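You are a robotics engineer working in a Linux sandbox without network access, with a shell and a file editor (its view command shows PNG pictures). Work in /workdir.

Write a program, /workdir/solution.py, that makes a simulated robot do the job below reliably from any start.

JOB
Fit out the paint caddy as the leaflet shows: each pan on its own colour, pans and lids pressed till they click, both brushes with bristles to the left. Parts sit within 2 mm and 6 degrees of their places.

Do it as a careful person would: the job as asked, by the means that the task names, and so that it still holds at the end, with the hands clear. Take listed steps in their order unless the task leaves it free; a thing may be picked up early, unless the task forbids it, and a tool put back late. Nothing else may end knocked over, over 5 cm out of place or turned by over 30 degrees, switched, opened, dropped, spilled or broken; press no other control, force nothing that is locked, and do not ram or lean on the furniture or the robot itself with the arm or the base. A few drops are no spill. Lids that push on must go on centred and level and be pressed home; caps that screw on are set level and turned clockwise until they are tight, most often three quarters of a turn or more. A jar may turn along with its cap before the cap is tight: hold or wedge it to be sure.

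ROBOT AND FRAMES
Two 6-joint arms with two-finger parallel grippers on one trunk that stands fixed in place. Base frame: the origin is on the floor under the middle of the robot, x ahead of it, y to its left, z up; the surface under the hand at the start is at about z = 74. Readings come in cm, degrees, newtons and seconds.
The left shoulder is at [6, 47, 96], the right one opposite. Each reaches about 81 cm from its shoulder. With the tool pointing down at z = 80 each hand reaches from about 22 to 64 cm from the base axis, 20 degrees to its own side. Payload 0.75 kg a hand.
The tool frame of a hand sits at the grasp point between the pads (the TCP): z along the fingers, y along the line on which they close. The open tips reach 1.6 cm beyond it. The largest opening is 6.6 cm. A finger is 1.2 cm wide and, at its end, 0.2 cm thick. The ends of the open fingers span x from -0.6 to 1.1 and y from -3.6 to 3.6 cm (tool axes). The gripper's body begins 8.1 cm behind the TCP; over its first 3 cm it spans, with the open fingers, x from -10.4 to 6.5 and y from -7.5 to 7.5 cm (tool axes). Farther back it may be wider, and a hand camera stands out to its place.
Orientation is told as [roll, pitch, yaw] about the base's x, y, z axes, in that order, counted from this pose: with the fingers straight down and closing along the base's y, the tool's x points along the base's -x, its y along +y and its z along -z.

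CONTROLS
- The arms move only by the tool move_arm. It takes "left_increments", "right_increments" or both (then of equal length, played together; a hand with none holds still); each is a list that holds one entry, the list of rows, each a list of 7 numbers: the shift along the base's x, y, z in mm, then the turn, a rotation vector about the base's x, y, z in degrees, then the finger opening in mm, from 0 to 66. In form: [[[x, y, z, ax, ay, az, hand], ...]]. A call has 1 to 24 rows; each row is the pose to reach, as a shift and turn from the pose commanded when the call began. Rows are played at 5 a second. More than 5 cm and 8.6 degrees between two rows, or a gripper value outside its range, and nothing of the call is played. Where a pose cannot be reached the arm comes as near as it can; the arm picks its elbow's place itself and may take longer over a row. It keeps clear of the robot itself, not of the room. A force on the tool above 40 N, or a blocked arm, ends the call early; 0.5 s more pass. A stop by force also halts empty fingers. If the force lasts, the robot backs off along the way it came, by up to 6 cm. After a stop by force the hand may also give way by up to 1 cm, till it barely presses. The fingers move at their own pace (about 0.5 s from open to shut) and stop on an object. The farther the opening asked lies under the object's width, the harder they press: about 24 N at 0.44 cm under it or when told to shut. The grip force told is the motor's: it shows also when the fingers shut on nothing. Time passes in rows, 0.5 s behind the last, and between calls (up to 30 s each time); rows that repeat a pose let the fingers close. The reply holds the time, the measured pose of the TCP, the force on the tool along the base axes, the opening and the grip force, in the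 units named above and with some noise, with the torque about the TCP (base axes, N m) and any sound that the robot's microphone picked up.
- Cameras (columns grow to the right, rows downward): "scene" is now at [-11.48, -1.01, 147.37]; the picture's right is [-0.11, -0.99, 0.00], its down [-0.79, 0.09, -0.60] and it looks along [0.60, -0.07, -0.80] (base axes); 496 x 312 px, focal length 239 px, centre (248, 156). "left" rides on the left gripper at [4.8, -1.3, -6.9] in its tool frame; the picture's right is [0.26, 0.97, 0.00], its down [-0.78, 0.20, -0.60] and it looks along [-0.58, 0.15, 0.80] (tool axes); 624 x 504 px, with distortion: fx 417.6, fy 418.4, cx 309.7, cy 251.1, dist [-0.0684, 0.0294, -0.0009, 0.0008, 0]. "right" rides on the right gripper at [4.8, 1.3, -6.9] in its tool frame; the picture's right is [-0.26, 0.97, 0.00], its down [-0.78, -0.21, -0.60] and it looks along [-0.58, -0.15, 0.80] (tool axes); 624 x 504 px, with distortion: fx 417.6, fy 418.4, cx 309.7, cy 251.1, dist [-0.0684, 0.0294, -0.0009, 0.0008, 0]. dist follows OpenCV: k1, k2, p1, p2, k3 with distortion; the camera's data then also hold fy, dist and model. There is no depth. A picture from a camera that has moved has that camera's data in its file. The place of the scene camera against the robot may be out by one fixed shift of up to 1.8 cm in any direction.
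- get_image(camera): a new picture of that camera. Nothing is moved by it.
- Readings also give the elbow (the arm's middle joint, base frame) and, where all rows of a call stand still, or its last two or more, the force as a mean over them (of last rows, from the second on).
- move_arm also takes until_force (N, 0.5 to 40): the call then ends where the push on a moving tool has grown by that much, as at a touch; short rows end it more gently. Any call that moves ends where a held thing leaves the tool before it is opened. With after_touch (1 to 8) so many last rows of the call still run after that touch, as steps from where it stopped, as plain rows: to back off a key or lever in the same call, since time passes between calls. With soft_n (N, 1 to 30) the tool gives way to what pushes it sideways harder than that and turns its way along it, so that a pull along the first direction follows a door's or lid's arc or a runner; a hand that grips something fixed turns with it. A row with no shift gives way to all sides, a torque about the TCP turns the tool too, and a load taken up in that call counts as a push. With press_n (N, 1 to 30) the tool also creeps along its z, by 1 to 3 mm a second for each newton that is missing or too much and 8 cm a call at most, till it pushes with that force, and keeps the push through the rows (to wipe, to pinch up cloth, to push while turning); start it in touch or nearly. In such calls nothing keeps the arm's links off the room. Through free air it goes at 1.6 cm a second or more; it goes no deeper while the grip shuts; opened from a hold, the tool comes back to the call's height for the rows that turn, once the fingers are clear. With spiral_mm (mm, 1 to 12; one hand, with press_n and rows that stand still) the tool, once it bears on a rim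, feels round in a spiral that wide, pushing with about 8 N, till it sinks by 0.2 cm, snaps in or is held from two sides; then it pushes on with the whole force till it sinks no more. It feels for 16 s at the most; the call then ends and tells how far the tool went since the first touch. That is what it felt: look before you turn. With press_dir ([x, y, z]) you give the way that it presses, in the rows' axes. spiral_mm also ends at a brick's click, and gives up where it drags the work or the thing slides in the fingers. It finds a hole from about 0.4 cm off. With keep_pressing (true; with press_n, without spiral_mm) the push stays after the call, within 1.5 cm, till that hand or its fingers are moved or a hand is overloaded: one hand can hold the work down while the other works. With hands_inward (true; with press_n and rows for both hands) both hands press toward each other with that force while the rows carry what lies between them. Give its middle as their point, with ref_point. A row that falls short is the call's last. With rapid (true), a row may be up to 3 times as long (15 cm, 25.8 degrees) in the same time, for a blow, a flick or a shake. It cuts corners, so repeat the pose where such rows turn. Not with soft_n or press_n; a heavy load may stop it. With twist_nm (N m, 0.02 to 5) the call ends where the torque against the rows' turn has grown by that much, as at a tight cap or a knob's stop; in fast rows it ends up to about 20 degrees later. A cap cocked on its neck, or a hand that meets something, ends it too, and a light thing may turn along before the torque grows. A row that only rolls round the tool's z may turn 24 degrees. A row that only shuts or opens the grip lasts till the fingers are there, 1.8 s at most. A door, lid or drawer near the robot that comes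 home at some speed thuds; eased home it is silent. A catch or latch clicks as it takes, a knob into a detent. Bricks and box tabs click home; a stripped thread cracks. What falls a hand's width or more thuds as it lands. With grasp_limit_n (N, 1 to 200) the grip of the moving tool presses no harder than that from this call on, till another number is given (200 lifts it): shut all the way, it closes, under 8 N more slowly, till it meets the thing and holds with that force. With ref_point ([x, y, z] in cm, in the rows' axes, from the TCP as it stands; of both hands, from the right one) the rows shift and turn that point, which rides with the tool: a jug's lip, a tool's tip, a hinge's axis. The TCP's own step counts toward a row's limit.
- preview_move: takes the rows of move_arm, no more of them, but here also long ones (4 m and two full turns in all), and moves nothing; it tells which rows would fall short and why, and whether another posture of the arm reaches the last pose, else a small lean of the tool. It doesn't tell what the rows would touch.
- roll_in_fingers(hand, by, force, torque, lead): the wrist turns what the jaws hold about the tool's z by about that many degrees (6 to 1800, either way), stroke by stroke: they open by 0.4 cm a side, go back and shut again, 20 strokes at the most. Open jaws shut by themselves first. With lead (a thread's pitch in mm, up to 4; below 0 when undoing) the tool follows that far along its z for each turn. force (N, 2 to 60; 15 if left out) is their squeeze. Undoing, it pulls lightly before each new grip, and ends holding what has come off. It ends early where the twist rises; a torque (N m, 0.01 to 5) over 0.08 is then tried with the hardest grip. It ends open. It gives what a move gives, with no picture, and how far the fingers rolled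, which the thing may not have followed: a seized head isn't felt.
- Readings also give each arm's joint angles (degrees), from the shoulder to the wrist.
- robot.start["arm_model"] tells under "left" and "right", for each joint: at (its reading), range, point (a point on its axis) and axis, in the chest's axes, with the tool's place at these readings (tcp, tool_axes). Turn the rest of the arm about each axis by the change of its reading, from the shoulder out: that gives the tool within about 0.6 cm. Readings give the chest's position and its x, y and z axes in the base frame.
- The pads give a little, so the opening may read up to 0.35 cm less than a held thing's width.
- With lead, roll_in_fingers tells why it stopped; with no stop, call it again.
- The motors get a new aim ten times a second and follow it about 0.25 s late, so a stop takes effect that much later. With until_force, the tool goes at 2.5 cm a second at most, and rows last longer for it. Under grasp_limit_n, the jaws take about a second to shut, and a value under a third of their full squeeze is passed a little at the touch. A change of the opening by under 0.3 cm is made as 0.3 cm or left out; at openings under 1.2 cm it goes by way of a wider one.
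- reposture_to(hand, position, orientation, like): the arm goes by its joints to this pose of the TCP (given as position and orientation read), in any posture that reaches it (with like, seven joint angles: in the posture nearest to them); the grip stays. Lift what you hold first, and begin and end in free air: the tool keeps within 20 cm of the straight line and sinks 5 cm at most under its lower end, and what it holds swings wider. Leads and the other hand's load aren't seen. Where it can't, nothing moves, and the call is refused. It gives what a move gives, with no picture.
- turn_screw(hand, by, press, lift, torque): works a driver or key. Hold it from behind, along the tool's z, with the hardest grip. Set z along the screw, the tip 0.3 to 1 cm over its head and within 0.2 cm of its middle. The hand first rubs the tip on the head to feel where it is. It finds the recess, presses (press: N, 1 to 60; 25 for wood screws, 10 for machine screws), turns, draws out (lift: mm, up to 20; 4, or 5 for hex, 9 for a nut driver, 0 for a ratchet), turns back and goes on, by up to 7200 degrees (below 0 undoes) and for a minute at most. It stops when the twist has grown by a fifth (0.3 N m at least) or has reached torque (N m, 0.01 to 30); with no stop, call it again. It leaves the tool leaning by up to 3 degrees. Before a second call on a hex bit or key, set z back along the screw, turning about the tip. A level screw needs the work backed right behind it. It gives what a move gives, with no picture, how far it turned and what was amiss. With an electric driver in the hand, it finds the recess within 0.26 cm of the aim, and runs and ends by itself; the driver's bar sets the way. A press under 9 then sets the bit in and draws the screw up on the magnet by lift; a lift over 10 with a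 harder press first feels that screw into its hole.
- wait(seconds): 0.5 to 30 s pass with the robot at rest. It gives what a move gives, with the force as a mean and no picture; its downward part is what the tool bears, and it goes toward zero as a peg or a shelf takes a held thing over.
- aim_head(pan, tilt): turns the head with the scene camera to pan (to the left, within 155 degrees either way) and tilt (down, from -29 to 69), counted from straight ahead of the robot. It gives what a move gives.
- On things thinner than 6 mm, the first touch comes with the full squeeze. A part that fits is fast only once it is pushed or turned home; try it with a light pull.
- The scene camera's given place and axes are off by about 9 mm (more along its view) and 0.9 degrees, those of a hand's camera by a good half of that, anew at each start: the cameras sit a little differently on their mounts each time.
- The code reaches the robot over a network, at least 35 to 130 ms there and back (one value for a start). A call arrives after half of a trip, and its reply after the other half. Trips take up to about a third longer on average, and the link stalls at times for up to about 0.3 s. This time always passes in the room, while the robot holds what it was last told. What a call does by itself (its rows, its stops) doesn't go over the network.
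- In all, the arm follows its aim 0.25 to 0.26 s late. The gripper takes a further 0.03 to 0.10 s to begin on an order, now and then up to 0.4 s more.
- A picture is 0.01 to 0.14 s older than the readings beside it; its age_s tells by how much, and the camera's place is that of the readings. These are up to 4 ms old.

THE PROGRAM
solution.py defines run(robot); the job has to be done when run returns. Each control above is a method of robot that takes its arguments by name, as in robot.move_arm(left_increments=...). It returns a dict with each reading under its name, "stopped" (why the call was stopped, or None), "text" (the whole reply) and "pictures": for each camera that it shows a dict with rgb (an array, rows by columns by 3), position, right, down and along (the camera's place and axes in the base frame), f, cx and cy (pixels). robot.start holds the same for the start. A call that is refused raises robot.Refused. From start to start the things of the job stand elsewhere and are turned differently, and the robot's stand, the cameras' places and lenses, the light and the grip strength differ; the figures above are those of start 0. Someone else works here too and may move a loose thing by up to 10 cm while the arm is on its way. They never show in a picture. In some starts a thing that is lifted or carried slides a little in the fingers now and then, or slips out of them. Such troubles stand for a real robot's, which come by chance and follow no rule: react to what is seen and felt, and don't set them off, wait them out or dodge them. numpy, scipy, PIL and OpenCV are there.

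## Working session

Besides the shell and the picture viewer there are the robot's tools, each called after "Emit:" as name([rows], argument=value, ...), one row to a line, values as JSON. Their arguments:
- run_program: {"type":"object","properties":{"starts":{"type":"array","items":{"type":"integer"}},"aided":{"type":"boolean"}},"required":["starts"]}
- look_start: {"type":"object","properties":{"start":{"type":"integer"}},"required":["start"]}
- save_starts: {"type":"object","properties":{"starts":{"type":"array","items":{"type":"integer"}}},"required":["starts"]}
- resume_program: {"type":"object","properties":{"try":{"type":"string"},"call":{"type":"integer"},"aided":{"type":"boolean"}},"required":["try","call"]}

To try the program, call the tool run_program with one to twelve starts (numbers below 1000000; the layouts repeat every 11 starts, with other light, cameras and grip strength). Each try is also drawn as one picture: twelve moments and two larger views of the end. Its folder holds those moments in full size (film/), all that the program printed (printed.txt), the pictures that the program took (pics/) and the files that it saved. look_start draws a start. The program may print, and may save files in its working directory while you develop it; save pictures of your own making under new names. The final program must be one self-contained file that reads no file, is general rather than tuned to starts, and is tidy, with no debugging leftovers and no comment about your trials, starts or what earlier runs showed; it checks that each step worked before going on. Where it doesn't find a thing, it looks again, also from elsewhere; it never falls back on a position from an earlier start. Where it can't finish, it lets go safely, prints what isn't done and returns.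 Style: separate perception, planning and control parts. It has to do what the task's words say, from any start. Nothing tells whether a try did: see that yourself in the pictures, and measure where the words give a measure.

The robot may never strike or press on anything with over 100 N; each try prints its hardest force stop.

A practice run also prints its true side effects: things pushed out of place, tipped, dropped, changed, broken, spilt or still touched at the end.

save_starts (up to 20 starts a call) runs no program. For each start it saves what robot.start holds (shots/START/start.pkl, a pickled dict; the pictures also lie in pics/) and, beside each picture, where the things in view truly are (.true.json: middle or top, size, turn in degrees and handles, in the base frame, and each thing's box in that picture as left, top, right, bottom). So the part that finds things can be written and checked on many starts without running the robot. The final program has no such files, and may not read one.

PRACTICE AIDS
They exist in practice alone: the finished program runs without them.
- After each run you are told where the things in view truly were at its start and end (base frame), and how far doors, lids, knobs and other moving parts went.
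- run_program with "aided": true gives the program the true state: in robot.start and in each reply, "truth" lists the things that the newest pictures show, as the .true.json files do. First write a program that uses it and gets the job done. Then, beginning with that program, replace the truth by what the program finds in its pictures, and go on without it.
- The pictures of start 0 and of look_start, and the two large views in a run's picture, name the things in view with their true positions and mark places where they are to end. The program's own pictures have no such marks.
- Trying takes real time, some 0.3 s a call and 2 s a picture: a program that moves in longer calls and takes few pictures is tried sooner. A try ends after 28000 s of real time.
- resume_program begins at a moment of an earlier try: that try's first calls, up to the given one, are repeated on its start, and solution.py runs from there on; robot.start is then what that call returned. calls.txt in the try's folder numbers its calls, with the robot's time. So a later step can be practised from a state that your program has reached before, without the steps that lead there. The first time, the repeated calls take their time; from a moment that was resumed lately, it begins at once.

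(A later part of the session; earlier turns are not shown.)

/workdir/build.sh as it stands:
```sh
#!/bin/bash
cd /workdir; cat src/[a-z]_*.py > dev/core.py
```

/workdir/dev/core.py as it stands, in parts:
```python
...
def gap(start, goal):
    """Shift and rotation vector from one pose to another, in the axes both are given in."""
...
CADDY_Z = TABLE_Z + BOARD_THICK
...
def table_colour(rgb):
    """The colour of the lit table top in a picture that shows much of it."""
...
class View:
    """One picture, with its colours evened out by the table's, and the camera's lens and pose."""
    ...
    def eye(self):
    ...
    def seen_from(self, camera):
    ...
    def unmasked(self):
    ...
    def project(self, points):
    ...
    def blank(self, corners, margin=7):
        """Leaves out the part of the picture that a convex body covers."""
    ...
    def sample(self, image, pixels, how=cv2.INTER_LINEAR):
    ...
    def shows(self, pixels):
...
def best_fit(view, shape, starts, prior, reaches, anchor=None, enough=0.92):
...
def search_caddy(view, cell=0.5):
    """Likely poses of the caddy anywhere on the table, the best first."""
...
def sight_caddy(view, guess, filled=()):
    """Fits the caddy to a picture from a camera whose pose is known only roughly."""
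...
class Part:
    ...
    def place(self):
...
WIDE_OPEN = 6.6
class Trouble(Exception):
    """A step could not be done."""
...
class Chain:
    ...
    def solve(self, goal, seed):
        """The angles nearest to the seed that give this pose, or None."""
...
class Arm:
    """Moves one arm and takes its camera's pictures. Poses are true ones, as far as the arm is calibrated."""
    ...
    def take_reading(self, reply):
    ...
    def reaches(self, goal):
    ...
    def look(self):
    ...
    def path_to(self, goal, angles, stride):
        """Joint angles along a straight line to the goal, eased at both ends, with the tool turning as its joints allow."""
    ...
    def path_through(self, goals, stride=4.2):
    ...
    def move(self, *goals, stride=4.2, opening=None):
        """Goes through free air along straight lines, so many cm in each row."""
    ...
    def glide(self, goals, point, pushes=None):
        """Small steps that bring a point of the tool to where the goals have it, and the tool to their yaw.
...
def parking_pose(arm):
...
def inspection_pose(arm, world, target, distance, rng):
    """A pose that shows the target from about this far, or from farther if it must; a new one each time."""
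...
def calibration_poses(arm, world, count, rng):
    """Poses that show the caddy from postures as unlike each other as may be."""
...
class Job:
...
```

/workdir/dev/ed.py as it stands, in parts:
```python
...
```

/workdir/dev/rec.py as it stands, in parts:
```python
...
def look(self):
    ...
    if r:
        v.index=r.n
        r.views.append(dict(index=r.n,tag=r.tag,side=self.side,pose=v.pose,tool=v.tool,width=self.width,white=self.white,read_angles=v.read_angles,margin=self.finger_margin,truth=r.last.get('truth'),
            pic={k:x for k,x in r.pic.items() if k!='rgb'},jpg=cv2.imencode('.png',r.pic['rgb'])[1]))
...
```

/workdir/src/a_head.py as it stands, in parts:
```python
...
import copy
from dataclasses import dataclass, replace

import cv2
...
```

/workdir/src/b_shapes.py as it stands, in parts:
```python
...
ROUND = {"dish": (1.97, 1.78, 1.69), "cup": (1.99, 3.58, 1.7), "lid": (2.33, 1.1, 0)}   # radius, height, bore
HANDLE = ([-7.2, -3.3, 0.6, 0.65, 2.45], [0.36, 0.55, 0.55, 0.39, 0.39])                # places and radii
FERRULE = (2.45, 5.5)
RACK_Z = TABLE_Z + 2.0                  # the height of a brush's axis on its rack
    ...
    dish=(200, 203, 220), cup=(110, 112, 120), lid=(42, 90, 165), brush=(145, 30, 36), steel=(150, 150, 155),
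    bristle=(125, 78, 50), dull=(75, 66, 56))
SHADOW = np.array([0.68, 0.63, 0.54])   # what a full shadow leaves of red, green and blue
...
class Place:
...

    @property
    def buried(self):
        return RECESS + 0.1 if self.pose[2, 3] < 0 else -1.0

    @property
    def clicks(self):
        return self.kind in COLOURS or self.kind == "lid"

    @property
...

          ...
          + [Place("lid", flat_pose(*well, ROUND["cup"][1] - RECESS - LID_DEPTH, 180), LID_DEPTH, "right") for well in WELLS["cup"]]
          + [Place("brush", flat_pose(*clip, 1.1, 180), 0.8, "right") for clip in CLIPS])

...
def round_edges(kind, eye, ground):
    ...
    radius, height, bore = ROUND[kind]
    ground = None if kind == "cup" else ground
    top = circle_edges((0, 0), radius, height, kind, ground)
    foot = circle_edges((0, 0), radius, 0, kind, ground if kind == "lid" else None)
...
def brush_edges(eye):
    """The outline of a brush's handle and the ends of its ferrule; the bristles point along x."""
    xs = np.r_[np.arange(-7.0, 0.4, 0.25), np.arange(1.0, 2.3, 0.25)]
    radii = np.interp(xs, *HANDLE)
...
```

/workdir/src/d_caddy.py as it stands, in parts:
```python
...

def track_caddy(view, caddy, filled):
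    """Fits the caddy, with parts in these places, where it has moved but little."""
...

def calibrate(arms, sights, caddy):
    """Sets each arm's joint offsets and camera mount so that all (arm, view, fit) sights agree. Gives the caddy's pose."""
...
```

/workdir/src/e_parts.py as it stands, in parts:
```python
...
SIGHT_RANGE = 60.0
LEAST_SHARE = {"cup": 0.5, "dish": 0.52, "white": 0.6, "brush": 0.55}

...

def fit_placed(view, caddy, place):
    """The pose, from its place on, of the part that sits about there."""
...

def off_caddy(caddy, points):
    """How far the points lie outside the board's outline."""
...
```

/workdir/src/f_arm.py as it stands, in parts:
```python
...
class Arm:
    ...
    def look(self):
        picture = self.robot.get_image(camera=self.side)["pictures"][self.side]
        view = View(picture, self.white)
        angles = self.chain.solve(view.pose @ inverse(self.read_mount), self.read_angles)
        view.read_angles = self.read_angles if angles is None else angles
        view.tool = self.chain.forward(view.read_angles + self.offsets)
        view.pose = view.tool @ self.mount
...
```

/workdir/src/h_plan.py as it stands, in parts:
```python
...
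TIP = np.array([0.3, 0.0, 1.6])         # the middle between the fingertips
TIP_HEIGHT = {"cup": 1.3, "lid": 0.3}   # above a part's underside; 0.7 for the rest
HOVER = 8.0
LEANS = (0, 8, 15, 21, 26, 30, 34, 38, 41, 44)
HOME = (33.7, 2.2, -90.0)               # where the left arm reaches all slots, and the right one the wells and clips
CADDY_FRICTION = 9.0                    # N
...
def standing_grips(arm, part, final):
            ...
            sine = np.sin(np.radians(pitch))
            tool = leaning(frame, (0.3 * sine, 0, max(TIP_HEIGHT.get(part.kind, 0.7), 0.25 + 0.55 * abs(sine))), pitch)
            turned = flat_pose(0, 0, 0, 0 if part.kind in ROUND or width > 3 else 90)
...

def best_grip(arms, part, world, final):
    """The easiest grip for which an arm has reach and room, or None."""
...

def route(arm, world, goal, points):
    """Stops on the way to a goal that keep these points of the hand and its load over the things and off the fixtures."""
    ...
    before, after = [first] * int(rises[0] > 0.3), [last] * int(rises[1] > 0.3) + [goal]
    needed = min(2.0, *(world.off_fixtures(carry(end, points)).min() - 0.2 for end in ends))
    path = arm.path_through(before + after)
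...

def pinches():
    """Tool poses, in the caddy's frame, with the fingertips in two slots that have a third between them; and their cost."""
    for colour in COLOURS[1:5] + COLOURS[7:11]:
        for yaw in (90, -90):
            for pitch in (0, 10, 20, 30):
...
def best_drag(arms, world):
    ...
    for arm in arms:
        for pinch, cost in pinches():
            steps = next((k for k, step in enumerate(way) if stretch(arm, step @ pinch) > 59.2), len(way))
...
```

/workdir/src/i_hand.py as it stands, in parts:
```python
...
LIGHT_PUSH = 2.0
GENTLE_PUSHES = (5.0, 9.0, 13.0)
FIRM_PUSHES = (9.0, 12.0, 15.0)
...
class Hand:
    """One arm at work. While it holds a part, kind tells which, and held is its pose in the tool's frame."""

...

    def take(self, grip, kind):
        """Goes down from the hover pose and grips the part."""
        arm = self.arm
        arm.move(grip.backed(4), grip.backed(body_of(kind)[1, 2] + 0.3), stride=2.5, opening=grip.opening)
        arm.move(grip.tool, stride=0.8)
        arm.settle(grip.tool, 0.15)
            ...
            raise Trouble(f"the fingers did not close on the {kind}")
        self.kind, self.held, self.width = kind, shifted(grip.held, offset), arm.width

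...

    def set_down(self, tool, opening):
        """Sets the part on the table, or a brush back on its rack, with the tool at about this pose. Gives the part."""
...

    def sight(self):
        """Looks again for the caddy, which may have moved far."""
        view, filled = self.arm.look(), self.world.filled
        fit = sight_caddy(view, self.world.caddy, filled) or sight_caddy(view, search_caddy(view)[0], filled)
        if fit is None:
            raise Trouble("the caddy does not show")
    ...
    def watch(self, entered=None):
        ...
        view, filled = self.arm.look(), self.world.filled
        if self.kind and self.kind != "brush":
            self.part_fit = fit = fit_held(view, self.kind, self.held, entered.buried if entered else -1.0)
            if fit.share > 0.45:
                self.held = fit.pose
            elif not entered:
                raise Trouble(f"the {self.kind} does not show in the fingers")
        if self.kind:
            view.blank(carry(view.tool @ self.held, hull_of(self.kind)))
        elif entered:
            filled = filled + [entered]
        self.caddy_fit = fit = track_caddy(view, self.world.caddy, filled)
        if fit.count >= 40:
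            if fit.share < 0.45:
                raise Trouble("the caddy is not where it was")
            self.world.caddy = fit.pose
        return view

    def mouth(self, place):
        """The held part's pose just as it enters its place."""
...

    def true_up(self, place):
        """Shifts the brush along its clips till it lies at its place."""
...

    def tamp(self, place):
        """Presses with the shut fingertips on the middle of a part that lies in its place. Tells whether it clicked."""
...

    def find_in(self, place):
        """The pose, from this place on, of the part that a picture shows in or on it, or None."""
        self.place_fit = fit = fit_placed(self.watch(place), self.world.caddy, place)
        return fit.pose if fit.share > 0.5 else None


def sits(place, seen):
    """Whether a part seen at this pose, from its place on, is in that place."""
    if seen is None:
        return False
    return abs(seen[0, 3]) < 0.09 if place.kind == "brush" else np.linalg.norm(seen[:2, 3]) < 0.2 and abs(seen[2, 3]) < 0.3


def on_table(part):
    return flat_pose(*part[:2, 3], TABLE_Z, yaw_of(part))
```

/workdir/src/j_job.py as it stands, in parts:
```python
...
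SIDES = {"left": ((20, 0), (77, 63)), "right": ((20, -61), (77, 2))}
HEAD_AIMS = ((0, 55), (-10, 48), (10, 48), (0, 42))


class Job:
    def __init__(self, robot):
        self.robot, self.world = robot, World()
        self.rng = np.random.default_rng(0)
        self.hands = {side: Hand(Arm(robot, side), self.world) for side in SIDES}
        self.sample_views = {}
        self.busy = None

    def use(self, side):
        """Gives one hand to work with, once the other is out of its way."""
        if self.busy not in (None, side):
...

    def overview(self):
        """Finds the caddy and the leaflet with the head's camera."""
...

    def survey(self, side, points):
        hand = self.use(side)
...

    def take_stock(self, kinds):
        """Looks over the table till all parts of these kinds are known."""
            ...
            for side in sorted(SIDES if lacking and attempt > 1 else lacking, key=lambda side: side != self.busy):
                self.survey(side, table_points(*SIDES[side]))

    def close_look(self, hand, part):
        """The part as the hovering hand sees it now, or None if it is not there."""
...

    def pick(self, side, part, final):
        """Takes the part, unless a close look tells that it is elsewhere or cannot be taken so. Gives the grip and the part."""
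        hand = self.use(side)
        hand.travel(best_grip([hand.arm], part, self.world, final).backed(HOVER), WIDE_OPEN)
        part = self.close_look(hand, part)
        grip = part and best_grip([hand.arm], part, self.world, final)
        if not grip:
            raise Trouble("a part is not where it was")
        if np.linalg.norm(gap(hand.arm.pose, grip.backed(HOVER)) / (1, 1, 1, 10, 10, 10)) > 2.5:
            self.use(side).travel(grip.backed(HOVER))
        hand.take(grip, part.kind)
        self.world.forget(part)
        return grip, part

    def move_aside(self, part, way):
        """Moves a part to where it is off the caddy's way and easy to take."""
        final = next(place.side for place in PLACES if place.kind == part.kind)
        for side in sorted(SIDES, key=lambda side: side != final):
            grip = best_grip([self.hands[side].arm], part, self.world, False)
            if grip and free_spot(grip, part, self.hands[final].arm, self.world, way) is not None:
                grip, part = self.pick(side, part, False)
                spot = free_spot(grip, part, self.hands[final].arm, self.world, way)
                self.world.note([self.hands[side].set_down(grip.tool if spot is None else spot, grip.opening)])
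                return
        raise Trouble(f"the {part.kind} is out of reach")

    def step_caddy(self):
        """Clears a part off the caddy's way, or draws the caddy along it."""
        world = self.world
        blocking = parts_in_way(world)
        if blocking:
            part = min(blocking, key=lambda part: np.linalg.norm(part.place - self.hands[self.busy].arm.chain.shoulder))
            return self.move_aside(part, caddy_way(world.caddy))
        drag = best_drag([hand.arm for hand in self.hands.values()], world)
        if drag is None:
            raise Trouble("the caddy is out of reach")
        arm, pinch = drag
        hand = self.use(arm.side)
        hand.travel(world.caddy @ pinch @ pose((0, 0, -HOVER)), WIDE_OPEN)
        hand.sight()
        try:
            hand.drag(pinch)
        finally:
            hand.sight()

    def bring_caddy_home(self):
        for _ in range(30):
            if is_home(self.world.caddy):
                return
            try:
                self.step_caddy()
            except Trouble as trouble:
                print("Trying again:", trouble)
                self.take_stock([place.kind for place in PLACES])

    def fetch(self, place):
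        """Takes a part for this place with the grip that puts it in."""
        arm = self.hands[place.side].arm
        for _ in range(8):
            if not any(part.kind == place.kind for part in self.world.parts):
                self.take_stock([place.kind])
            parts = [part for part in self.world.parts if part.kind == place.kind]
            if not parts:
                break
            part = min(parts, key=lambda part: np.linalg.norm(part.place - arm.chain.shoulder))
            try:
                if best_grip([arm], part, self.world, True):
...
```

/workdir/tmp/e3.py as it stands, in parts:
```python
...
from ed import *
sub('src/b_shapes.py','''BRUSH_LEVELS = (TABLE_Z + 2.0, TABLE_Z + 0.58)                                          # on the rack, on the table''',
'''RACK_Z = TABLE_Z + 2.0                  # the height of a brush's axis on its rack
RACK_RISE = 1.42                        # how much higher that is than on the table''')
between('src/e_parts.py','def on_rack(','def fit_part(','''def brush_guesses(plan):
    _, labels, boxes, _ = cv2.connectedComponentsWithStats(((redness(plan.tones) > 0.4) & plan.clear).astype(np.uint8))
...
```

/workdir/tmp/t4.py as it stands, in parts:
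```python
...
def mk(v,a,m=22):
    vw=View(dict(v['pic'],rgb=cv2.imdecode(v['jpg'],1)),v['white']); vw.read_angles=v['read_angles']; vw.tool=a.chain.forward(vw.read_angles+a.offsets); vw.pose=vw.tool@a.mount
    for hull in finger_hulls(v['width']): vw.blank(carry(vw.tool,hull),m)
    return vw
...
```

```bash
cd /workdir && cp -r src tmp/src_024 && cat > tmp/e1.py <<'E'
import sys; sys.path.insert(0,'dev')
from ed import *
between('src/d_caddy.py','def calibrate(',None,'''class Sight:
    """The caddy as an arm's camera saw it: the joint readings, the caddy's pose from the camera, and how much a miss weighs."""

    def __init__(self, arm, view, fit):
        self.arm, self.angles, self.seen = arm, arm.read_angles, inverse(view.pose) @ fit.pose
        lever = np.eye(6)
        lever[:3, 3:] = np.cross(np.eye(3), fit.pose[:3, 3] - view.eye).T * np.pi / 180
        spread = 4 * fit.covariance + lever @ np.diag([0.03] * 3 + [0.06] * 3) ** 2 @ lever.T
        self.weight = np.linalg.inv(np.linalg.cholesky(spread))

    def caddy(self, offsets, mount):
        return self.arm.chain.forward(self.angles + offsets) @ mount @ self.seen


class Calibration:
    """The arms' joint offsets and camera mounts that suit the sights best, if the caddy was moved before the one at split."""
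    OWN_SPREAD = [2.5] * 6 + [0.7] * 6 + [0.2] * 3      # joints, mount, and what an arm's view of the caddy stays off by
    MOVE_COST = 30.0

    def __init__(self, sights, split=0):
        self.sights, self.split = sights, split
        self.arms = list(dict.fromkeys(sight.arm for sight in sights))
        self.rough = [sight.caddy(0, sight.arm.read_mount) for sight in (sights[0], sights[-1])]
        self.spread = np.array(self.OWN_SPREAD * len(self.arms) + [5, 5, 10] * 2)
        values = np.zeros(len(self.spread))
        for outlier in (300.0, 20.0):
            values = least_squares(self.misses, values, args=(outlier,), x_scale=self.spread, max_nfev=8).x
        self.cost = (self.misses(values, outlier) ** 2).sum() + self.MOVE_COST * (split > 0)
        self.offsets, self.mounts, caddies = self.unpack(values)
        self.first, self.last = caddies[-1][int(split == 0)], caddies[-1][1]

    def unpack(self, values):
        own = values[:-6].reshape(-1, len(self.OWN_SPREAD))
        mounts = [arm.read_mount @ nudge(v[6:12]) for arm, v in zip(self.arms, own)]
        caddies = [[flat_pose(*(rough[:2, 3] + step[:2]), CADDY_Z, yaw_of(rough) + step[2])
                    for rough, step in zip(self.rough, values[-6:].reshape(2, 3) + v[12:])] for v in own]
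        return own[:, :6], mounts, caddies

    def misses(self, values, outlier):
        offsets, mounts, caddies = self.unpack(values)
        rows = []
        for number, sight in enumerate(self.sights):
            k = self.arms.index(sight.arm)
            miss = sight.weight @ gap(caddies[k][int(number >= self.split)], sight.caddy(offsets[k], mounts[k]))
            size = miss @ miss / outlier + 1e-9
            rows.append(miss * np.sqrt(np.log1p(size) / size))
        return np.r_[np.ravel(rows), values / self.spread]

    def links_arms(self):
        """Whether both arms saw the caddy at one place."""
        return any(len({sight.arm for sight in some}) == 2 for some in (self.sights[:self.split], self.sights[self.split:]))


def calibrate(sights):
    """Sets the arms' joint offsets and camera mounts so that the sights agree."""
    best = Calibration(sights)
    if best.cost > Calibration.MOVE_COST + 2 * len(sights):
        best = min([best] + [Calibration(sights, split) for split in range(1, len(sights))], key=lambda other: other.cost)
    for arm, offsets, mount in zip(best.arms, best.offsets, best.mounts):
        arm.offsets, arm.mount = offsets, mount
    return best
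''')
between('src/f_arm.py','        view = View(picture, self.white)\n','        for hull in','''        view = View(picture, self.white)
        view.tool = self.pose
        view.pose = view.tool @ self.mount
''')
E
python tmp/e1.py; ./build.sh; cat tmp/t4.py | head -40
```

```text
import sys; sys.path.insert(0,'/workdir/dev')
from rec import *; from dbg import *
def arms_of(run,d):
    class R: pass
    r=R(); r.start=dict(d['start'],pictures={})
    for s in('left','right'):
        j=json.load(open(f'/workdir/runs/{run}/pics/000_{s}.json')); j['rgb']=cv2.imread(f'/workdir/runs/{run}/pics/000_{s}.png')[:,:,::-1]; r.start['pictures'][s]=j
    return {s:Arm(r,s) for s in('left','right')}
def mk(v,a,m=22):
    vw=View(dict(v['pic'],rgb=cv2.imdecode(v['jpg'],1)),v['white']); vw.read_angles=v['read_angles']; vw.tool=a.chain.forward(vw.read_angles+a.offsets); vw.pose=vw.tool@a.mount
    for hull in finger_hulls(v['width']): vw.blank(carry(vw.tool,hull),m)
    return vw
if __name__=='__main__':
    run='024_start41'; d=load(run); arm=arms_of(run,d)['left']
    T=flat_pose(60.4,2,75.8,-88); sights=[]; ims=[]
    for v in d['views'][:7]:
        vw=mk(v,arm); f=None
        for g in [T]+[shifted(T,3*w) for w in heading(np.arange(6)*60.)]:
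            f=f or sight_caddy(vw,g)
        print(v['index'],f and (round(f.share,2),f.count,gap(T,f.pose), np.sqrt(np.diag(f.covariance))),v['read_angles'])
        if f: sights.append((arm,vw,f)); ims.append(draw(vw,caddy_edges,f.pose,1.0))
    sheet(ims[:1]+ims[4:5],2)
    for sub_ in (sights,sights[1:]):
        c,_=calibrate([arm],sub_,T); print(arm.offsets,gap(np.eye(4),inverse(arm.read_mount)@arm.mount),c[:2,3],yaw_of(c))
        for a,vw,f in sights: print('   ',gap(c,arm.chain.forward(vw.read_angles+arm.offsets)@arm.mount@inverse(vw.pose)@f.pose))
```

```bash
cd /workdir && sed -i 's/read_angles=v.read_angles/read_angles=self.read_angles/' dev/rec.py && cat > tmp/u13.py <<'E'
import sys; sys.path.insert(0,'/workdir/dev'); sys.path.insert(0,'/workdir/tmp')
from t4 import *
rng=np.random.default_rng(1)
for s in map(int,sys.argv[1:]):
    run=f'024_start{s}'; d=load(run); arms=arms_of(run,d); L={e[0]:e for e in d['log']}
    sights=[]; raw=[]
    for v in d['views']:
        if v['tag'] or v['margin']!=22: continue
        arm=arms[v['side']]; arm.take_reading(L[v['index']-1][3]); v=dict(v,read_angles=arm.read_angles); vw=mk(v,arm)
        c=[t for t in v['truth'] if kind_of(t)=='caddy'][0]; T=flat_pose(*c['centre'][:2],CADDY_Z,c['yaw'])
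        f=sight_caddy(vw,search_caddy(vw)[0]) or sight_caddy(vw,T)
        if f: sights.append(Sight(arm,vw,f))
    t=time.time(); c=calibrate(sights); t=time.time()-t
    print(s,len(sights),'cost %.0f split %d'%(c.cost,c.split),gap(T,c.last)[[0,1,5]],c.offsets.ravel(),'%.1fs'%t,flush=True)
    if s==41: continue
    for k in (rng.integers(1,7),7,rng.integers(8,len(sights))):
        M=flat_pose(*rng.uniform(1.5,8)*heading(rng.uniform(0,360))[:2],0,rng.uniform(-5,5)*(k%2))
        ss=[copy.copy(x) for x in sights]
        for x in ss[k:]: x.seen=x.seen@M
        t=time.time(); c2=calibrate(ss); t=time.time()-t
        print('    move at',k,M[:2,3],'cost %.0f split %d'%(c2.cost,c2.split),c2.links_arms(),gap(T@M,c2.last)[[0,1,5]],np.abs(c2.offsets-c.offsets).max().round(2),'%.1fs'%t,flush=True)
E
(python tmp/u13.py 41 33 34 35 36 > tmp/o1.txt 2>&1 &  python tmp/u13.py 37 38 39 40 > tmp/o2.txt 2>&1; wait); cat tmp/o1.txt tmp/o2.txt
```

```text
41 7 cost 110 split 1 [ 0.82 -0.4   0.01] [-0.36 -0.02  0.21  1.8  -3.25 -1.42] 1.5s
33 14 cost 41 split 0 [ 0.17 -0.36 -0.81] [ 0.59  0.07 -0.48  0.63 -1.7   2.68 -0.97 -0.1   0.13  1.12  0.85 -1.52] 0.5s
    move at 3 [4.74 6.04] cost 70 split 3 True [ 0.09 -0.44 -0.82] 0.07 8.8s
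    move at 7 [-3.13  1.63] cost 46 split 0 True [ 0.75 -0.92 -1.46] 2.84 0.6s
    move at 11 [-3.96 -1.28] cost 69 split 11 True [ 0.26 -0.37 -0.87] 0.08 8.9s
34 14 cost 24 split 0 [ 0.13  0.02 -0.45] [-0.48 -0.15  0.05  2.21 -0.74  3.07 -1.27 -0.2   0.1   3.17  0.47  0.62] 0.5s
    move at 6 [-2.4   4.38] cost 54 split 6 True [ 0.15 -0.01 -0.45] 0.03 8.6s
    move at 7 [-3.32  1.  ] cost 51 split 7 False [-0.68  0.78  0.54] 1.04 9.4s
    move at 12 [1.19 3.95] cost 53 split 12 True [ 0.14 -0.02 -0.52] 0.09 8.2s
35 14 cost 19 split 0 [-0.56  0.18  0.42] [-0.    0.18 -0.26 -0.53  2.54 -3.23 -0.29 -0.2   0.5   1.07  0.8  -0.3 ] 0.4s
    move at 1 [-3.31  0.31] cost 48 split 1 True [-0.58  0.17  0.42] 0.04 7.8s
    move at 7 [-1.22 -7.65] cost 34 split 0 True [ 4.14 -3.83 -4.48] 5.0 0.5s
    move at 12 [1.76 2.79] cost 49 split 12 True [-0.55  0.19  0.4 ] 0.01 8.8s
36 14 cost 50 split 0 [ 0.61 -0.15 -0.36] [ 0.11  0.14 -0.09 -0.19 -1.64  2.32 -0.46 -0.01 -0.31  0.74 -0.53 -4.41] 0.6s
    move at 3 [-1.61 -1.58] cost 80 split 3 True [ 0.6  -0.15 -0.36] 0.03 9.6s
    move at 7 [ 4.76 -2.72] cost 80 split 7 False [ 0.75 -0.28 -0.49] 0.13 10.0s
    move at 11 [-4.78  1.25] cost 80 split 11 True [ 0.57 -0.11 -0.35] 0.02 9.0s
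37 14 cost 20 split 0 [ 0.33  0.08 -0.68] [ 0.48 -0.17  0.37 -1.37 -1.47  0.67 -1.29 -0.36  0.27  3.44 -0.34 -0.16] 0.6s
    move at 3 [4.74 6.04] cost 51 split 3 True [ 0.24  0.1  -0.67] 0.04 8.4s
    move at 7 [-3.13  1.63] cost 50 split 0 True [-0.9   1.29  0.42] 3.19 0.6s
    move at 11 [-3.96 -1.28] cost 50 split 11 True [ 0.38  0.04 -0.7 ] 0.02 9.1s
38 14 cost 26 split 0 [-0.19 -0.08  0.06] [ 1.86  0.09  0.09 -4.54 -0.64 -0.14 -0.91  0.07 -0.28  2.12  2.01 -5.13] 0.5s
    move at 6 [-2.4   4.38] cost 56 split 6 True [-0.22 -0.06  0.09] 0.03 8.6s
    move at 7 [-3.32  1.  ] cost 55 split 7 False [-0.79  0.37  0.74] 1.41 8.4s
    move at 12 [1.19 3.95] cost 56 split 12 True [-0.17 -0.11  0.04] 0.03 8.9s
39 14 cost 37 split 0 [ 0.3  -0.56 -1.22] [ 1.59  0.2  -0.42 -1.7  -2.89  0.44 -1.29 -0.12 -0.05  1.65  1.27 -1.68] 0.6s
    move at 1 [-3.31  0.31] cost 63 split 1 True [ 0.28 -0.46 -1.17] 0.15 8.1s
    move at 7 [-1.22 -7.65] cost 67 split 7 False [-0.69  0.44 -0.07] 1.23 9.6s
    move at 12 [1.76 2.79] cost 65 split 12 True [ 0.33 -0.6  -1.16] 0.06 8.5s
40 14 cost 16 split 0 [-0.19  0.08 -0.13] [ 0.26 -0.15  0.23 -0.62  0.19  3.83  0.6   0.29 -0.55 -1.35  1.09 -2.27] 0.5s
    move at 3 [-1.61 -1.58] cost 46 split 3 True [-0.2   0.08 -0.13] 0.01 9.2s
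    move at 7 [ 4.76 -2.72] cost 46 split 7 False [ 0.28 -0.48 -0.74] 0.62 9.8s
    move at 11 [-4.78  1.25] cost 47 split 11 True [-0.21  0.08 -0.14] 0.01 9.0s
```

```bash
cd /workdir && cat > tmp/e2.py <<'E'
import sys; sys.path.insert(0,'dev')
from ed import *
between('src/d_caddy.py','\n    def links_arms(','\n\ndef calibrate(','')
# shapes
sub('src/b_shapes.py','HANDLE = ([-7.2, -3.3, 0.6, 0.65, 2.45], [0.36, 0.55, 0.55, 0.39, 0.39]) ','HANDLE = ([-7.2, -3.3, 0.5, 0.55, 2.35], [0.36, 0.55, 0.55, 0.39, 0.39]) ')
sub('src/b_shapes.py','FERRULE = (2.45, 5.5)','FERRULE = (2.34, 5.34)')
sub('src/b_shapes.py','flat_pose(*clip, 1.1, 180), 0.8','flat_pose(*clip, 1.05, 180), 0.85')
sub('src/b_shapes.py','np.arange(-7.0, 0.4, 0.25), np.arange(1.0, 2.3, 0.25)','np.arange(-7.0, 0.3, 0.25), np.arange(0.9, 2.2, 0.25)')
sub('src/b_shapes.py','dull=(75, 66, 56))','dull=(75, 66, 56), dim=(110, 100, 85))')
sub('src/b_shapes.py','''    ground = None if kind == "cup" else ground
''','''    ground = {"cup": None, "lid": ground and "dim"}.get(kind, ground)
''')
sub('src/e_parts.py','"white": 0.6, "brush": 0.55}','"lid": 0.55, "white": 0.6, "brush": 0.55}')
between('src/e_parts.py','def fit_placed(','def off_caddy(','''def brush_shift(view, brush):
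    """How far along its axis a brush lies from this pose, told by where its red handle ends; None if that does not show."""
    xs = np.arange(-2.4, 2.4, 0.02)
    toward = unit(carry(inverse(brush), view.eye) * [0, 1, 1])
    angles = np.radians(np.linspace(-55, 55, 11))[:, None]
    out = np.cos(angles) * toward + np.sin(angles) * np.cross(toward, (1, 0, 0))
    pixels = view.project(carry(brush, np.outer(FERRULE[0] + xs, (1, 0, 0)) + HANDLE[1][-1] * out[:, None]))
    red = np.median(redness(np.log(view.sample(view.smooth, pixels) + DARK_LEVEL)), axis=0)
    drops = np.convolve(red, np.r_[-np.linspace(0, 1, 20), np.linspace(1, 0, 20)] / 10, "valid")
    inside = view.unmasked().shows(pixels).all(0)[20:-19]
    best = np.argmax(drops * inside)
    return xs[best + 19] + 0.01 if drops[best] * inside[best] > 0.28 else None


def fit_placed(view, caddy, place):
    """The pose, from its place on, of the part that lies about there, or None."""
    own = view.seen_from(inverse(caddy @ place.pose) @ view.pose)
    if place.kind == "brush":
        shift = brush_shift(own, np.eye(4))
        if shift is None:
            return None
        starts, prior = [pose((shift, 0, 0))], [0.003, 0.2, 0.01, 0.01, 0.05, 2]
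    else:
        starts = [np.eye(4)] + [pose((*way[:2], z)) for z in (0, 0.4) for way in 0.3 * heading(np.arange(4) * 90.0)]
        prior = [0.4, 0.4, 0.3, 3, 3, 3]
    fit = best_fit(own, part_shape(place.kind, None, place.buried), starts, prior, (10, 7, 5, 3, 2), starts[0], 0.8)
    return fit.pose if fit.share > 0.5 and -0.4 < fit.pose[2, 3] < 1.2 else None


''')
# planning
between('src/h_plan.py','TIP_HEIGHT =','HOVER =','''TIP_HEIGHT = {"cup": 1.3, "lid": 0.3}   # above a part's underside
USUAL_TIP_HEIGHT = 0.9
HEADROOM = 2.2                          # between what the hand carries and the highest thing
''')
sub('src/h_plan.py','TIP_HEIGHT.get(part.kind, 0.7), 0.25 + 0.55 * abs(sine))), pitch)','TIP_HEIGHT.get(part.kind, USUAL_TIP_HEIGHT if final else 0.7), 0.25 + 0.55 * abs(sine))), pitch)')
sub('src/h_plan.py','''def best_grip(''','''def seated_grip(arm, kind, lying):
    """The plain grip on a part that lies at this pose in or on its place."""
    frame = flat_pose(*lying[:3, 3], yaw_of(lying))
    if kind == "brush":
        tool = leaning(frame, (-0.2, 0, 0), LEANS[1]) @ pose((0, 0, 0.45))
    else:
        tool = leaning(frame, (0, 0, TIP_HEIGHT.get(kind, USUAL_TIP_HEIGHT)), 0)
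    return Grip(arm, tool, inverse(tool) @ frame, 2 * body_of(kind)[1, 1], margin=1.2)


def best_grip(''')
between('src/h_plan.py','def route(','    needed =','''def lifted(arm, tool, rise):
    """The pose raised by this much, and drawn in toward the shoulder where the arm would not reach it."""
    inward = unit(arm.chain.shoulder - tool[:3, 3]) * (1, 1, 0)
    options = [shifted(tool, rise * UP + step * inward) for step in (0, 0.5, 1, 2)]
    return next((option for option in options if arm.reaches(option)), tool)


def route(arm, world, goal, points):
    """Stops on the way to a goal that keep these points of the hand and its load over the things and off the fixtures."""
    ends = [arm.pose, goal]
    lows = [carry(end, points)[:, 2].min() for end in ends]
    dip = min(lows) - min(carry(arm.chain.forward(angles), points)[:, 2].min() for angles in arm.path_through([goal]))
    rises = [max(world.skyline() + HEADROOM + max(dip, 0) - low, 0) for low in lows]
    first, last = (lifted(arm, end, rise) for end, rise in zip(ends, rises))
    before, after = [first] * int(rises[0] > 0.3), [last] * int(rises[1] > 0.3) + [goal]
''')
sub('src/h_plan.py','''def pinches():
    """Tool poses, in the caddy's frame, with the fingertips in two slots that have a third between them; and their cost."""
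    for colour in COLOURS[1:5] + COLOURS[7:11]:
''','''def pinches(filled):
    """Tool poses, in the caddy's frame, with the fingertips in two empty slots that have a third between them; and their cost."""
    for colour in COLOURS[1:5] + COLOURS[7:11]:
        if any(place.kind in SLOTS and 1 < np.linalg.norm(SLOTS[place.kind] - SLOTS[colour]) < 4 for place in filled):
            continue
''')
sub('src/h_plan.py','in pinches():','in pinches(world.filled):')
# hand
between('src/i_hand.py','GENTLE_PUSHES','TAMPING','''GENTLE_PUSH = 5.0
FIRM_PUSH = 9.0
''')
between('src/i_hand.py','    """One arm at work.','    def take(','''    """One arm at work. While it holds a part, kind tells which, grip how it was taken, and held its pose in the tool's frame."""

    def __init__(self, arm, world):
        self.arm, self.world = arm, world
        self.kind = self.grip = self.held = self.width = None

    def travel(self, goal, opening=None):
        points = hand_points(self.arm.opening if opening is None else opening)
        if self.kind:
            points = np.r_[points, carry(self.held, hull_of(self.kind))]
        self.arm.move(*route(self.arm, self.world, goal, points), opening=opening)

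    def hover(self, grip):
        """Goes to the pose from which this grip is taken, unless the hand is about there."""
        if np.linalg.norm(gap(self.arm.pose, grip.backed(HOVER)) / (1, 1, 1, 6, 6, 6)) > 2.5:
            self.travel(grip.backed(HOVER), WIDE_OPEN)

''')
sub('src/i_hand.py','''        """Goes down from the hover pose and grips the part."""
        arm = self.arm
''','''        """Goes down from the hover pose and grips the part."""
        arm = self.arm
        self.hover(grip)
''')
sub('src/i_hand.py','self.kind, self.held, self.width = kind, shifted(grip.held, offset), arm.width','self.kind, self.grip, self.held, self.width = kind, grip, shifted(grip.held, offset), arm.width')
between('src/i_hand.py','    def set_down(','    def sight(','''    def set_down(self, tool):
        """Sets the part down as it lay when it was taken, with the tool at about this pose. Gives the part."""
        lying = tool @ self.grip.held
        upright = lying @ inverse(self.held)
        tool = shifted(upright if self.arm.reaches(upright) else tool, -0.1 * UP)
        self.travel(lifted(self.arm, tool, 1.2))
        self.arm.move(tool, stride=0.4)
        part = Part(self.kind, shifted(lying, (self.arm.pose - tool)[:3, 3] * (1, 1, 0)), distance=SIGHT_RANGE)
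        self.let_go(self.grip.opening)
        return part

''')
between('src/i_hand.py','        if self.kind and self.kind != "brush":\n            self.part_fit','    def mouth(','''        if self.kind and self.kind != "brush":
            fit = fit_held(view, self.kind, self.held, entered.buried if entered else -1.0)
            if fit.share > (0.62 if entered else 0.45):
                self.held = fit.pose
            elif not entered:
                raise Trouble(f"the {self.kind} does not show in the fingers")
        if self.kind:
            view.blank(carry(view.tool @ self.held, hull_of(self.kind)))
        elif entered and entered not in filled:
            filled = filled + [entered]
        fit = track_caddy(view, self.world.caddy, filled)
        if fit.count >= 40:
            if fit.share < 0.45:
                raise Trouble("the caddy is not where it was")
            self.world.caddy = fit.pose
        return view

''')
between('src/i_hand.py','    def true_up(','    def tamp(','''    def true_up(self, place, view):
        """Shifts the brush, which the view shows in its clips, along them till it lies at its place."""
        seat = self.world.caddy @ place.pose
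        shift = brush_shift(view, seat)
        if shift is not None:
            self.held = inverse(view.tool) @ seat @ pose((shift, 0, 0))
        goal, point = seat @ inverse(self.held), self.held[:3, 3]
        for _ in range(5):
            if abs((inverse(seat) @ self.arm.pose @ self.held)[0, 3]) > 0.04:
                self.arm.glide([shifted(goal, 0.1 * UP)] * 2, point)

    def enter(self, place, corner):
        """Tries to bring the part, which hovers over its place, into it. Tells whether that worked."""
        self.watch()
        self.slide_in(place, corner)
        if self.press(place, FIRM_PUSH if place.clicks else GENTLE_PUSH):
            return True
        view = self.watch(place)
        entered = self.sunk(place) > (0.16 if place.clicks else place.depth - 0.25)
        if entered and self.kind == "brush":
            self.true_up(place, view)
        return entered

    def put_in(self, place):
        """Puts the held part into its place and lets go. Tells whether it clicked."""
        corners = self.corners(place)
        self.arm.sounds = ""
        for attempt in range(4):
            corner = corners[attempt % len(corners)]
            if attempt:
                self.arm.move(shifted(self.arm.pose, (self.sunk(place) + 1.3) * UP), self.tilted(place, corner, INSET, 1.3), stride=0.6)
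            else:
                self.travel(self.tilted(place, corner, INSET, 1.3))
            try:
                entered = self.enter(place, corner)
            except Trouble:
                if not self.clicked():
                    raise
                entered = True
            if entered:
                self.let_go(self.width + 1.0)
                return self.clicked()
        raise Trouble(f"the {self.kind} does not go into its place")

''')
between('src/i_hand.py','    def find_in(',None,'''    def find_in(self, place):
        """The pose, from this place on, of the part that lies in or on it; None if it shows from no side."""
        grip = seated_grip(self.arm, place.kind, self.world.caddy @ place.pose)
        self.hover(grip)
        seen = fit_placed(self.watch(place), self.world.caddy, place)
        for swing in (30, -30):
            aside = grip.backed(HOVER + 2) @ pose(rotation=turn([0, 0, swing]))
            if seen is None and self.arm.reaches(aside):
                self.travel(aside)
                seen = fit_placed(self.watch(place), self.world.caddy, place)
        return seen


def sits(place, seen, slack=1.0):
    """Whether a part seen at this pose, from its place on, is in that place."""
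    if seen is None:
        return False
    if place.kind == "brush":
        return abs(seen[0, 3]) < 0.08 * slack and abs(seen[1, 3]) < 0.3 and abs(yaw_of(seen)) < 3
    return np.linalg.norm(seen[:2, 3]) < 0.2 * slack and abs(seen[2, 3]) < 0.3 * slack
''')
E
python tmp/e2.py; grep -n "on_table" src/*
```

```text
(no output)
```

```bash
cd /workdir && cat > tmp/e3.py <<'E'
import sys; sys.path.insert(0,'dev')
from ed import *
between('src/h_plan.py','def route(','    needed =','''def route(arm, world, goal, points):
    """Stops on the way to a goal that keep these points of the hand and its load over the things and off the fixtures."""
    def lacking(tool):
        return max(world.skyline() + HEADROOM - carry(tool, points)[:, 2].min(), 0)

    ends = [arm.pose, goal]
    first, last = (lifted(arm, end, lacking(end)) for end in ends)
    dip = max(lacking(arm.chain.forward(angles)) for angles in arm.path_to(last, arm.chain.solve(first, arm.angles), 4.2))
    first, last = (lifted(arm, end, dip) for end in (first, last))
    before = [first] * int(first[2, 3] > ends[0][2, 3] + 0.3)
    after = [last] * int(last[2, 3] > goal[2, 3] + 0.3) + [goal]
''')
between('src/j_job.py','class Job:','    def use(','''class Job:
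    def __init__(self, robot):
        self.robot, self.world = robot, World()
        self.rng = np.random.default_rng(0)
        self.hands = {side: Hand(Arm(robot, side), self.world) for side in SIDES}
        self.sample_views = {}
        self.busy = None
        self.begun, self.clicked = set(), set()     # places that may hold a part; places whose part has clicked

''')
between('src/j_job.py','    def overview(','    def survey(','''    def free_hand(self):
        """Puts back what the working hand still holds."""
        hand = self.hands[self.busy]
        try:
            if hand.holds():
                part = hand.set_down(hand.grip.tool)
                self.world.note([part] if off_caddy(self.world.caddy, part.place) > 0 else [])
        finally:
            if hand.kind:
                hand.let_go(WIDE_OPEN)

    def persist(self, step, tries, after_trouble=()):
        """Repeats a step till it tells that it is done. Tells whether it did."""
        for _ in range(tries):
            try:
                if step():
                    return True
            except Trouble as trouble:
                print("Trying again:", trouble)
                for remedy in (self.free_hand, *after_trouble):
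                    with suppress(Trouble):
                        remedy()
        return False

    def overview(self):
        """Finds the caddy and the leaflet with the head's camera, aimed another way each time."""
        for side in SIDES:
            self.busy = side
            self.hands[side].arm.move(parking_pose(self.hands[side].arm))
        for pan, tilt in islice(self.head_aims, len(HEAD_AIMS)):
            self.robot.aim_head(pan=pan, tilt=tilt)
            picture = self.robot.get_image(camera="scene")["pictures"]["scene"]
            view = View(picture, table_colour(picture["rgb"]))
            self.world.caddy, self.world.leaflet = search_caddy(view)[0], find_leaflet(view)
            if self.world.leaflet is not None:
                break

    def gather_sights(self, side, count, sights):
        """Shows the caddy to a hand's camera from about this many postures, and calibrates by all sights so far."""
        hand, world, wanted = self.use(side), self.world, len(sights) + count
        for _ in range(4):
            for tool in calibration_poses(hand.arm, world, wanted - len(sights), self.rng):
                hand.travel(tool)
                view = hand.arm.look()
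                fit = find_caddy(view, world.caddy)
                if fit:
                    sights.append(Sight(hand.arm, view, fit))
                    calibration = calibrate(sights)
                    world.caddy = calibration.last
            if len(sights) >= wanted - count // 4:
                hand.arm.finger_margin, self.sample_views[side] = 6, view
                return calibration
        raise Trouble("the caddy does not show")

    def orient(self):
        """Finds the caddy, and works out where the hands truly are from how they see it."""
        self.overview()
        world, sights = self.world, []
        rough = world.caddy
        for side, count in (("left", 6), ("right", 7), ("left", 2)):
            calibration = self.gather_sights(side, count, sights)
        error = gap(rough, calibration.first)[:3]
        if world.leaflet is not None and np.linalg.norm(error) < 3.5:
            world.leaflet = shifted(world.leaflet, error)
        return True

''')
sub('src/j_job.py','''        self.busy = None
        self.begun''','''        self.head_aims = cycle(HEAD_AIMS)
        self.busy = None
        self.begun''')
sub('src/a_head.py','from dataclasses import dataclass, replace\n','from contextlib import suppress\nfrom dataclasses import dataclass\nfrom itertools import cycle, islice\n')
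sub('src/d_caddy.py','''def track_caddy(''','''def find_caddy(view, guess, filled=()):
    """The better fit of the caddy, from the guess or from a search of the whole picture; None if neither suits."""
    fits = [sight_caddy(view, start, filled) for start in (guess, search_caddy(view)[0])]
    return max(filter(None, fits), key=lambda fit: fit.share, default=None)


def track_caddy(''')
sub('src/i_hand.py','''        view, filled = self.arm.look(), self.world.filled
        fit = sight_caddy(view, self.world.caddy, filled) or sight_caddy(view, search_caddy(view)[0], filled)
''','''        fit = find_caddy(self.arm.look(), self.world.caddy, self.world.filled)
''')
sub('src/j_job.py','''    def take_stock(self, kinds):''','''    def take_stock(self, kinds=KINDS):''')
sub('src/j_job.py','''                self.survey(side, table_points(*SIDES[side]))
''','''                self.survey(side, table_points(*SIDES[side]))
        return True
''')
sub('src/j_job.py','HEAD_AIMS =','KINDS = {place.kind for place in PLACES}\nHEAD_AIMS =')
between('src/j_job.py','    def pick(','    def step_caddy(','''    def pick(self, side, part, final):
        """Takes the part, unless a close look tells that it is elsewhere or cannot be taken so. Gives the part as it lay."""
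        hand = self.use(side)
        hand.travel(best_grip([hand.arm], part, self.world, final).backed(HOVER), WIDE_OPEN)
        part = self.close_look(hand, part)
        grip = part and best_grip([hand.arm], part, self.world, final)
        if not grip:
            raise Trouble("a part is not where it was")
        self.use(side).take(grip, part.kind)
        self.world.forget(part)
        return part

    def move_aside(self, part, way):
        """Moves a part to where it is off the caddy's way and easy to take."""
        final = self.hands[next(place.side for place in PLACES if place.kind == part.kind)]
        for hand in sorted(self.hands.values(), key=lambda hand: hand is not final):
            grip = best_grip([hand.arm], part, self.world, False)
            if grip and free_spot(grip, part, final.arm, self.world, way) is not None:
                part = self.pick(hand.arm.side, part, False)
                spot = free_spot(hand.grip, part, final.arm, self.world, way)
                return self.world.note([hand.set_down(hand.grip.tool if spot is None else spot)])
        raise Trouble(f"the {part.kind} is out of reach")

''')
between('src/j_job.py','    def step_caddy(',None,'''    def step_caddy(self):
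        """Clears a part off the caddy's way, or draws the caddy along it. Tells whether it is home."""
        world = self.world
        if is_home(world.caddy):
            return True
        blocking = parts_in_way(world)
        if blocking:
            part = min(blocking, key=lambda part: np.linalg.norm(part.place - self.hands[self.busy].arm.chain.shoulder))
            return self.move_aside(part, caddy_way(world.caddy))
        drag = best_drag([hand.arm for hand in self.hands.values()], world)
        if drag is None:
            raise Trouble("the caddy is out of reach")
        arm, pinch = drag
        hand = self.use(arm.side)
        hand.travel(world.caddy @ pinch @ pose((0, 0, -HOVER)), WIDE_OPEN)
        hand.sight()
        hand.drag(pinch)
        hand.sight()

    def refind_caddy(self):
        hand = self.hands[self.busy]
        tool = inspection_pose(hand.arm, self.world, carry(self.world.caddy, (-5, 0, 0)), 28, self.rng)
        if tool is not None:
            hand.travel(tool, WIDE_OPEN)
            hand.sight()

    def bring_caddy_home(self):
        self.persist(self.step_caddy, 30, (self.refind_caddy, self.take_stock))

    def keep_caddy_home(self):
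        self.refind_caddy()
        if not is_home(self.world.caddy, 2.0):
            self.bring_caddy_home()

    def fetch(self, place):
        """Takes a part for this place with the grip that puts it in."""
        arm = self.hands[place.side].arm
        for _ in range(3):
            if not any(part.kind == place.kind for part in self.world.parts):
                self.take_stock([place.kind])
            parts = [part for part in self.world.parts if part.kind == place.kind]
            if not parts:
                break
            part = min(parts, key=lambda part: np.linalg.norm(part.place - arm.chain.shoulder))
            if best_grip([arm], part, self.world, True):
                return self.pick(place.side, part, True)
            self.move_aside(part, [self.world.caddy])
        raise Trouble(f"no {place.kind} could be taken")

    def fill(self, place):
        """Brings a part to its place, or mends the seat of the one that lies there. Tells whether it is home."""
        hand = self.use(place.side)
        seen = hand.find_in(place) if place in self.begun else None
        if place.clicks and place not in self.clicked:
            if sits(place, seen, 1.5) and hand.tamp(place):
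                self.clicked.add(place)
                return True
        elif sits(place, seen):
            return True
        if seen is None:
            self.fetch(place)
        else:
            hand.take(seated_grip(hand.arm, place.kind, self.world.caddy @ place.pose @ seen), place.kind)
        self.begun.add(place)
        if hand.put_in(place):
            self.clicked.add(place)
            return True

    def complete(self, place):
        if self.persist(lambda: self.fill(place), 10, (self.keep_caddy_home,)):
            self.world.filled.append(place)

    def review(self, place):
        """Looks once more at a part that no click holds on the caddy, and seats it anew if it has shifted."""
        if not sits(place, self.use(place.side).find_in(place), 2.0):
            self.world.filled.remove(place)
            self.complete(place)
        return True

    def work(self):
        if not self.persist(self.orient, 3):
            return
        self.persist(self.take_stock, 3)
        self.bring_caddy_home()
        for place in PLACES:
            if place.base is None or place.base in self.world.filled:
                self.complete(place)
        for place in list(self.world.filled):
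            if place.kind in ("dish", "lid", "brush"):
                self.persist(lambda: self.review(place), 2)

    def leave(self):
        """Takes the hands clear and tells what is left to do."""
        self.persist(lambda: self.park(self.busy) or True, 3)
        left = [place.kind for place in PLACES if place not in self.world.filled]
        print("Not done: " + ", ".join(left) if left else "The caddy is fitted out.")


def run(robot):
    job = Job(robot)
    job.work()
    job.leave()
''')
sub('src/b_shapes.py','''    @property
    def box(self):''','''    @property
    def base(self):
        """The place of the part that this one sits on, if any."""
        return next((other for other in PLACES if self.kind == "lid" and other.kind == "cup"
                     and np.allclose(other.pose[:2, 3], self.pose[:2, 3])), None)

    @property
    def box(self):''')
E
python tmp/e3.py; ./build.sh; python -c "import sys; sys.path.insert(0,'dev'); import core"
```

```text
(no output)
```

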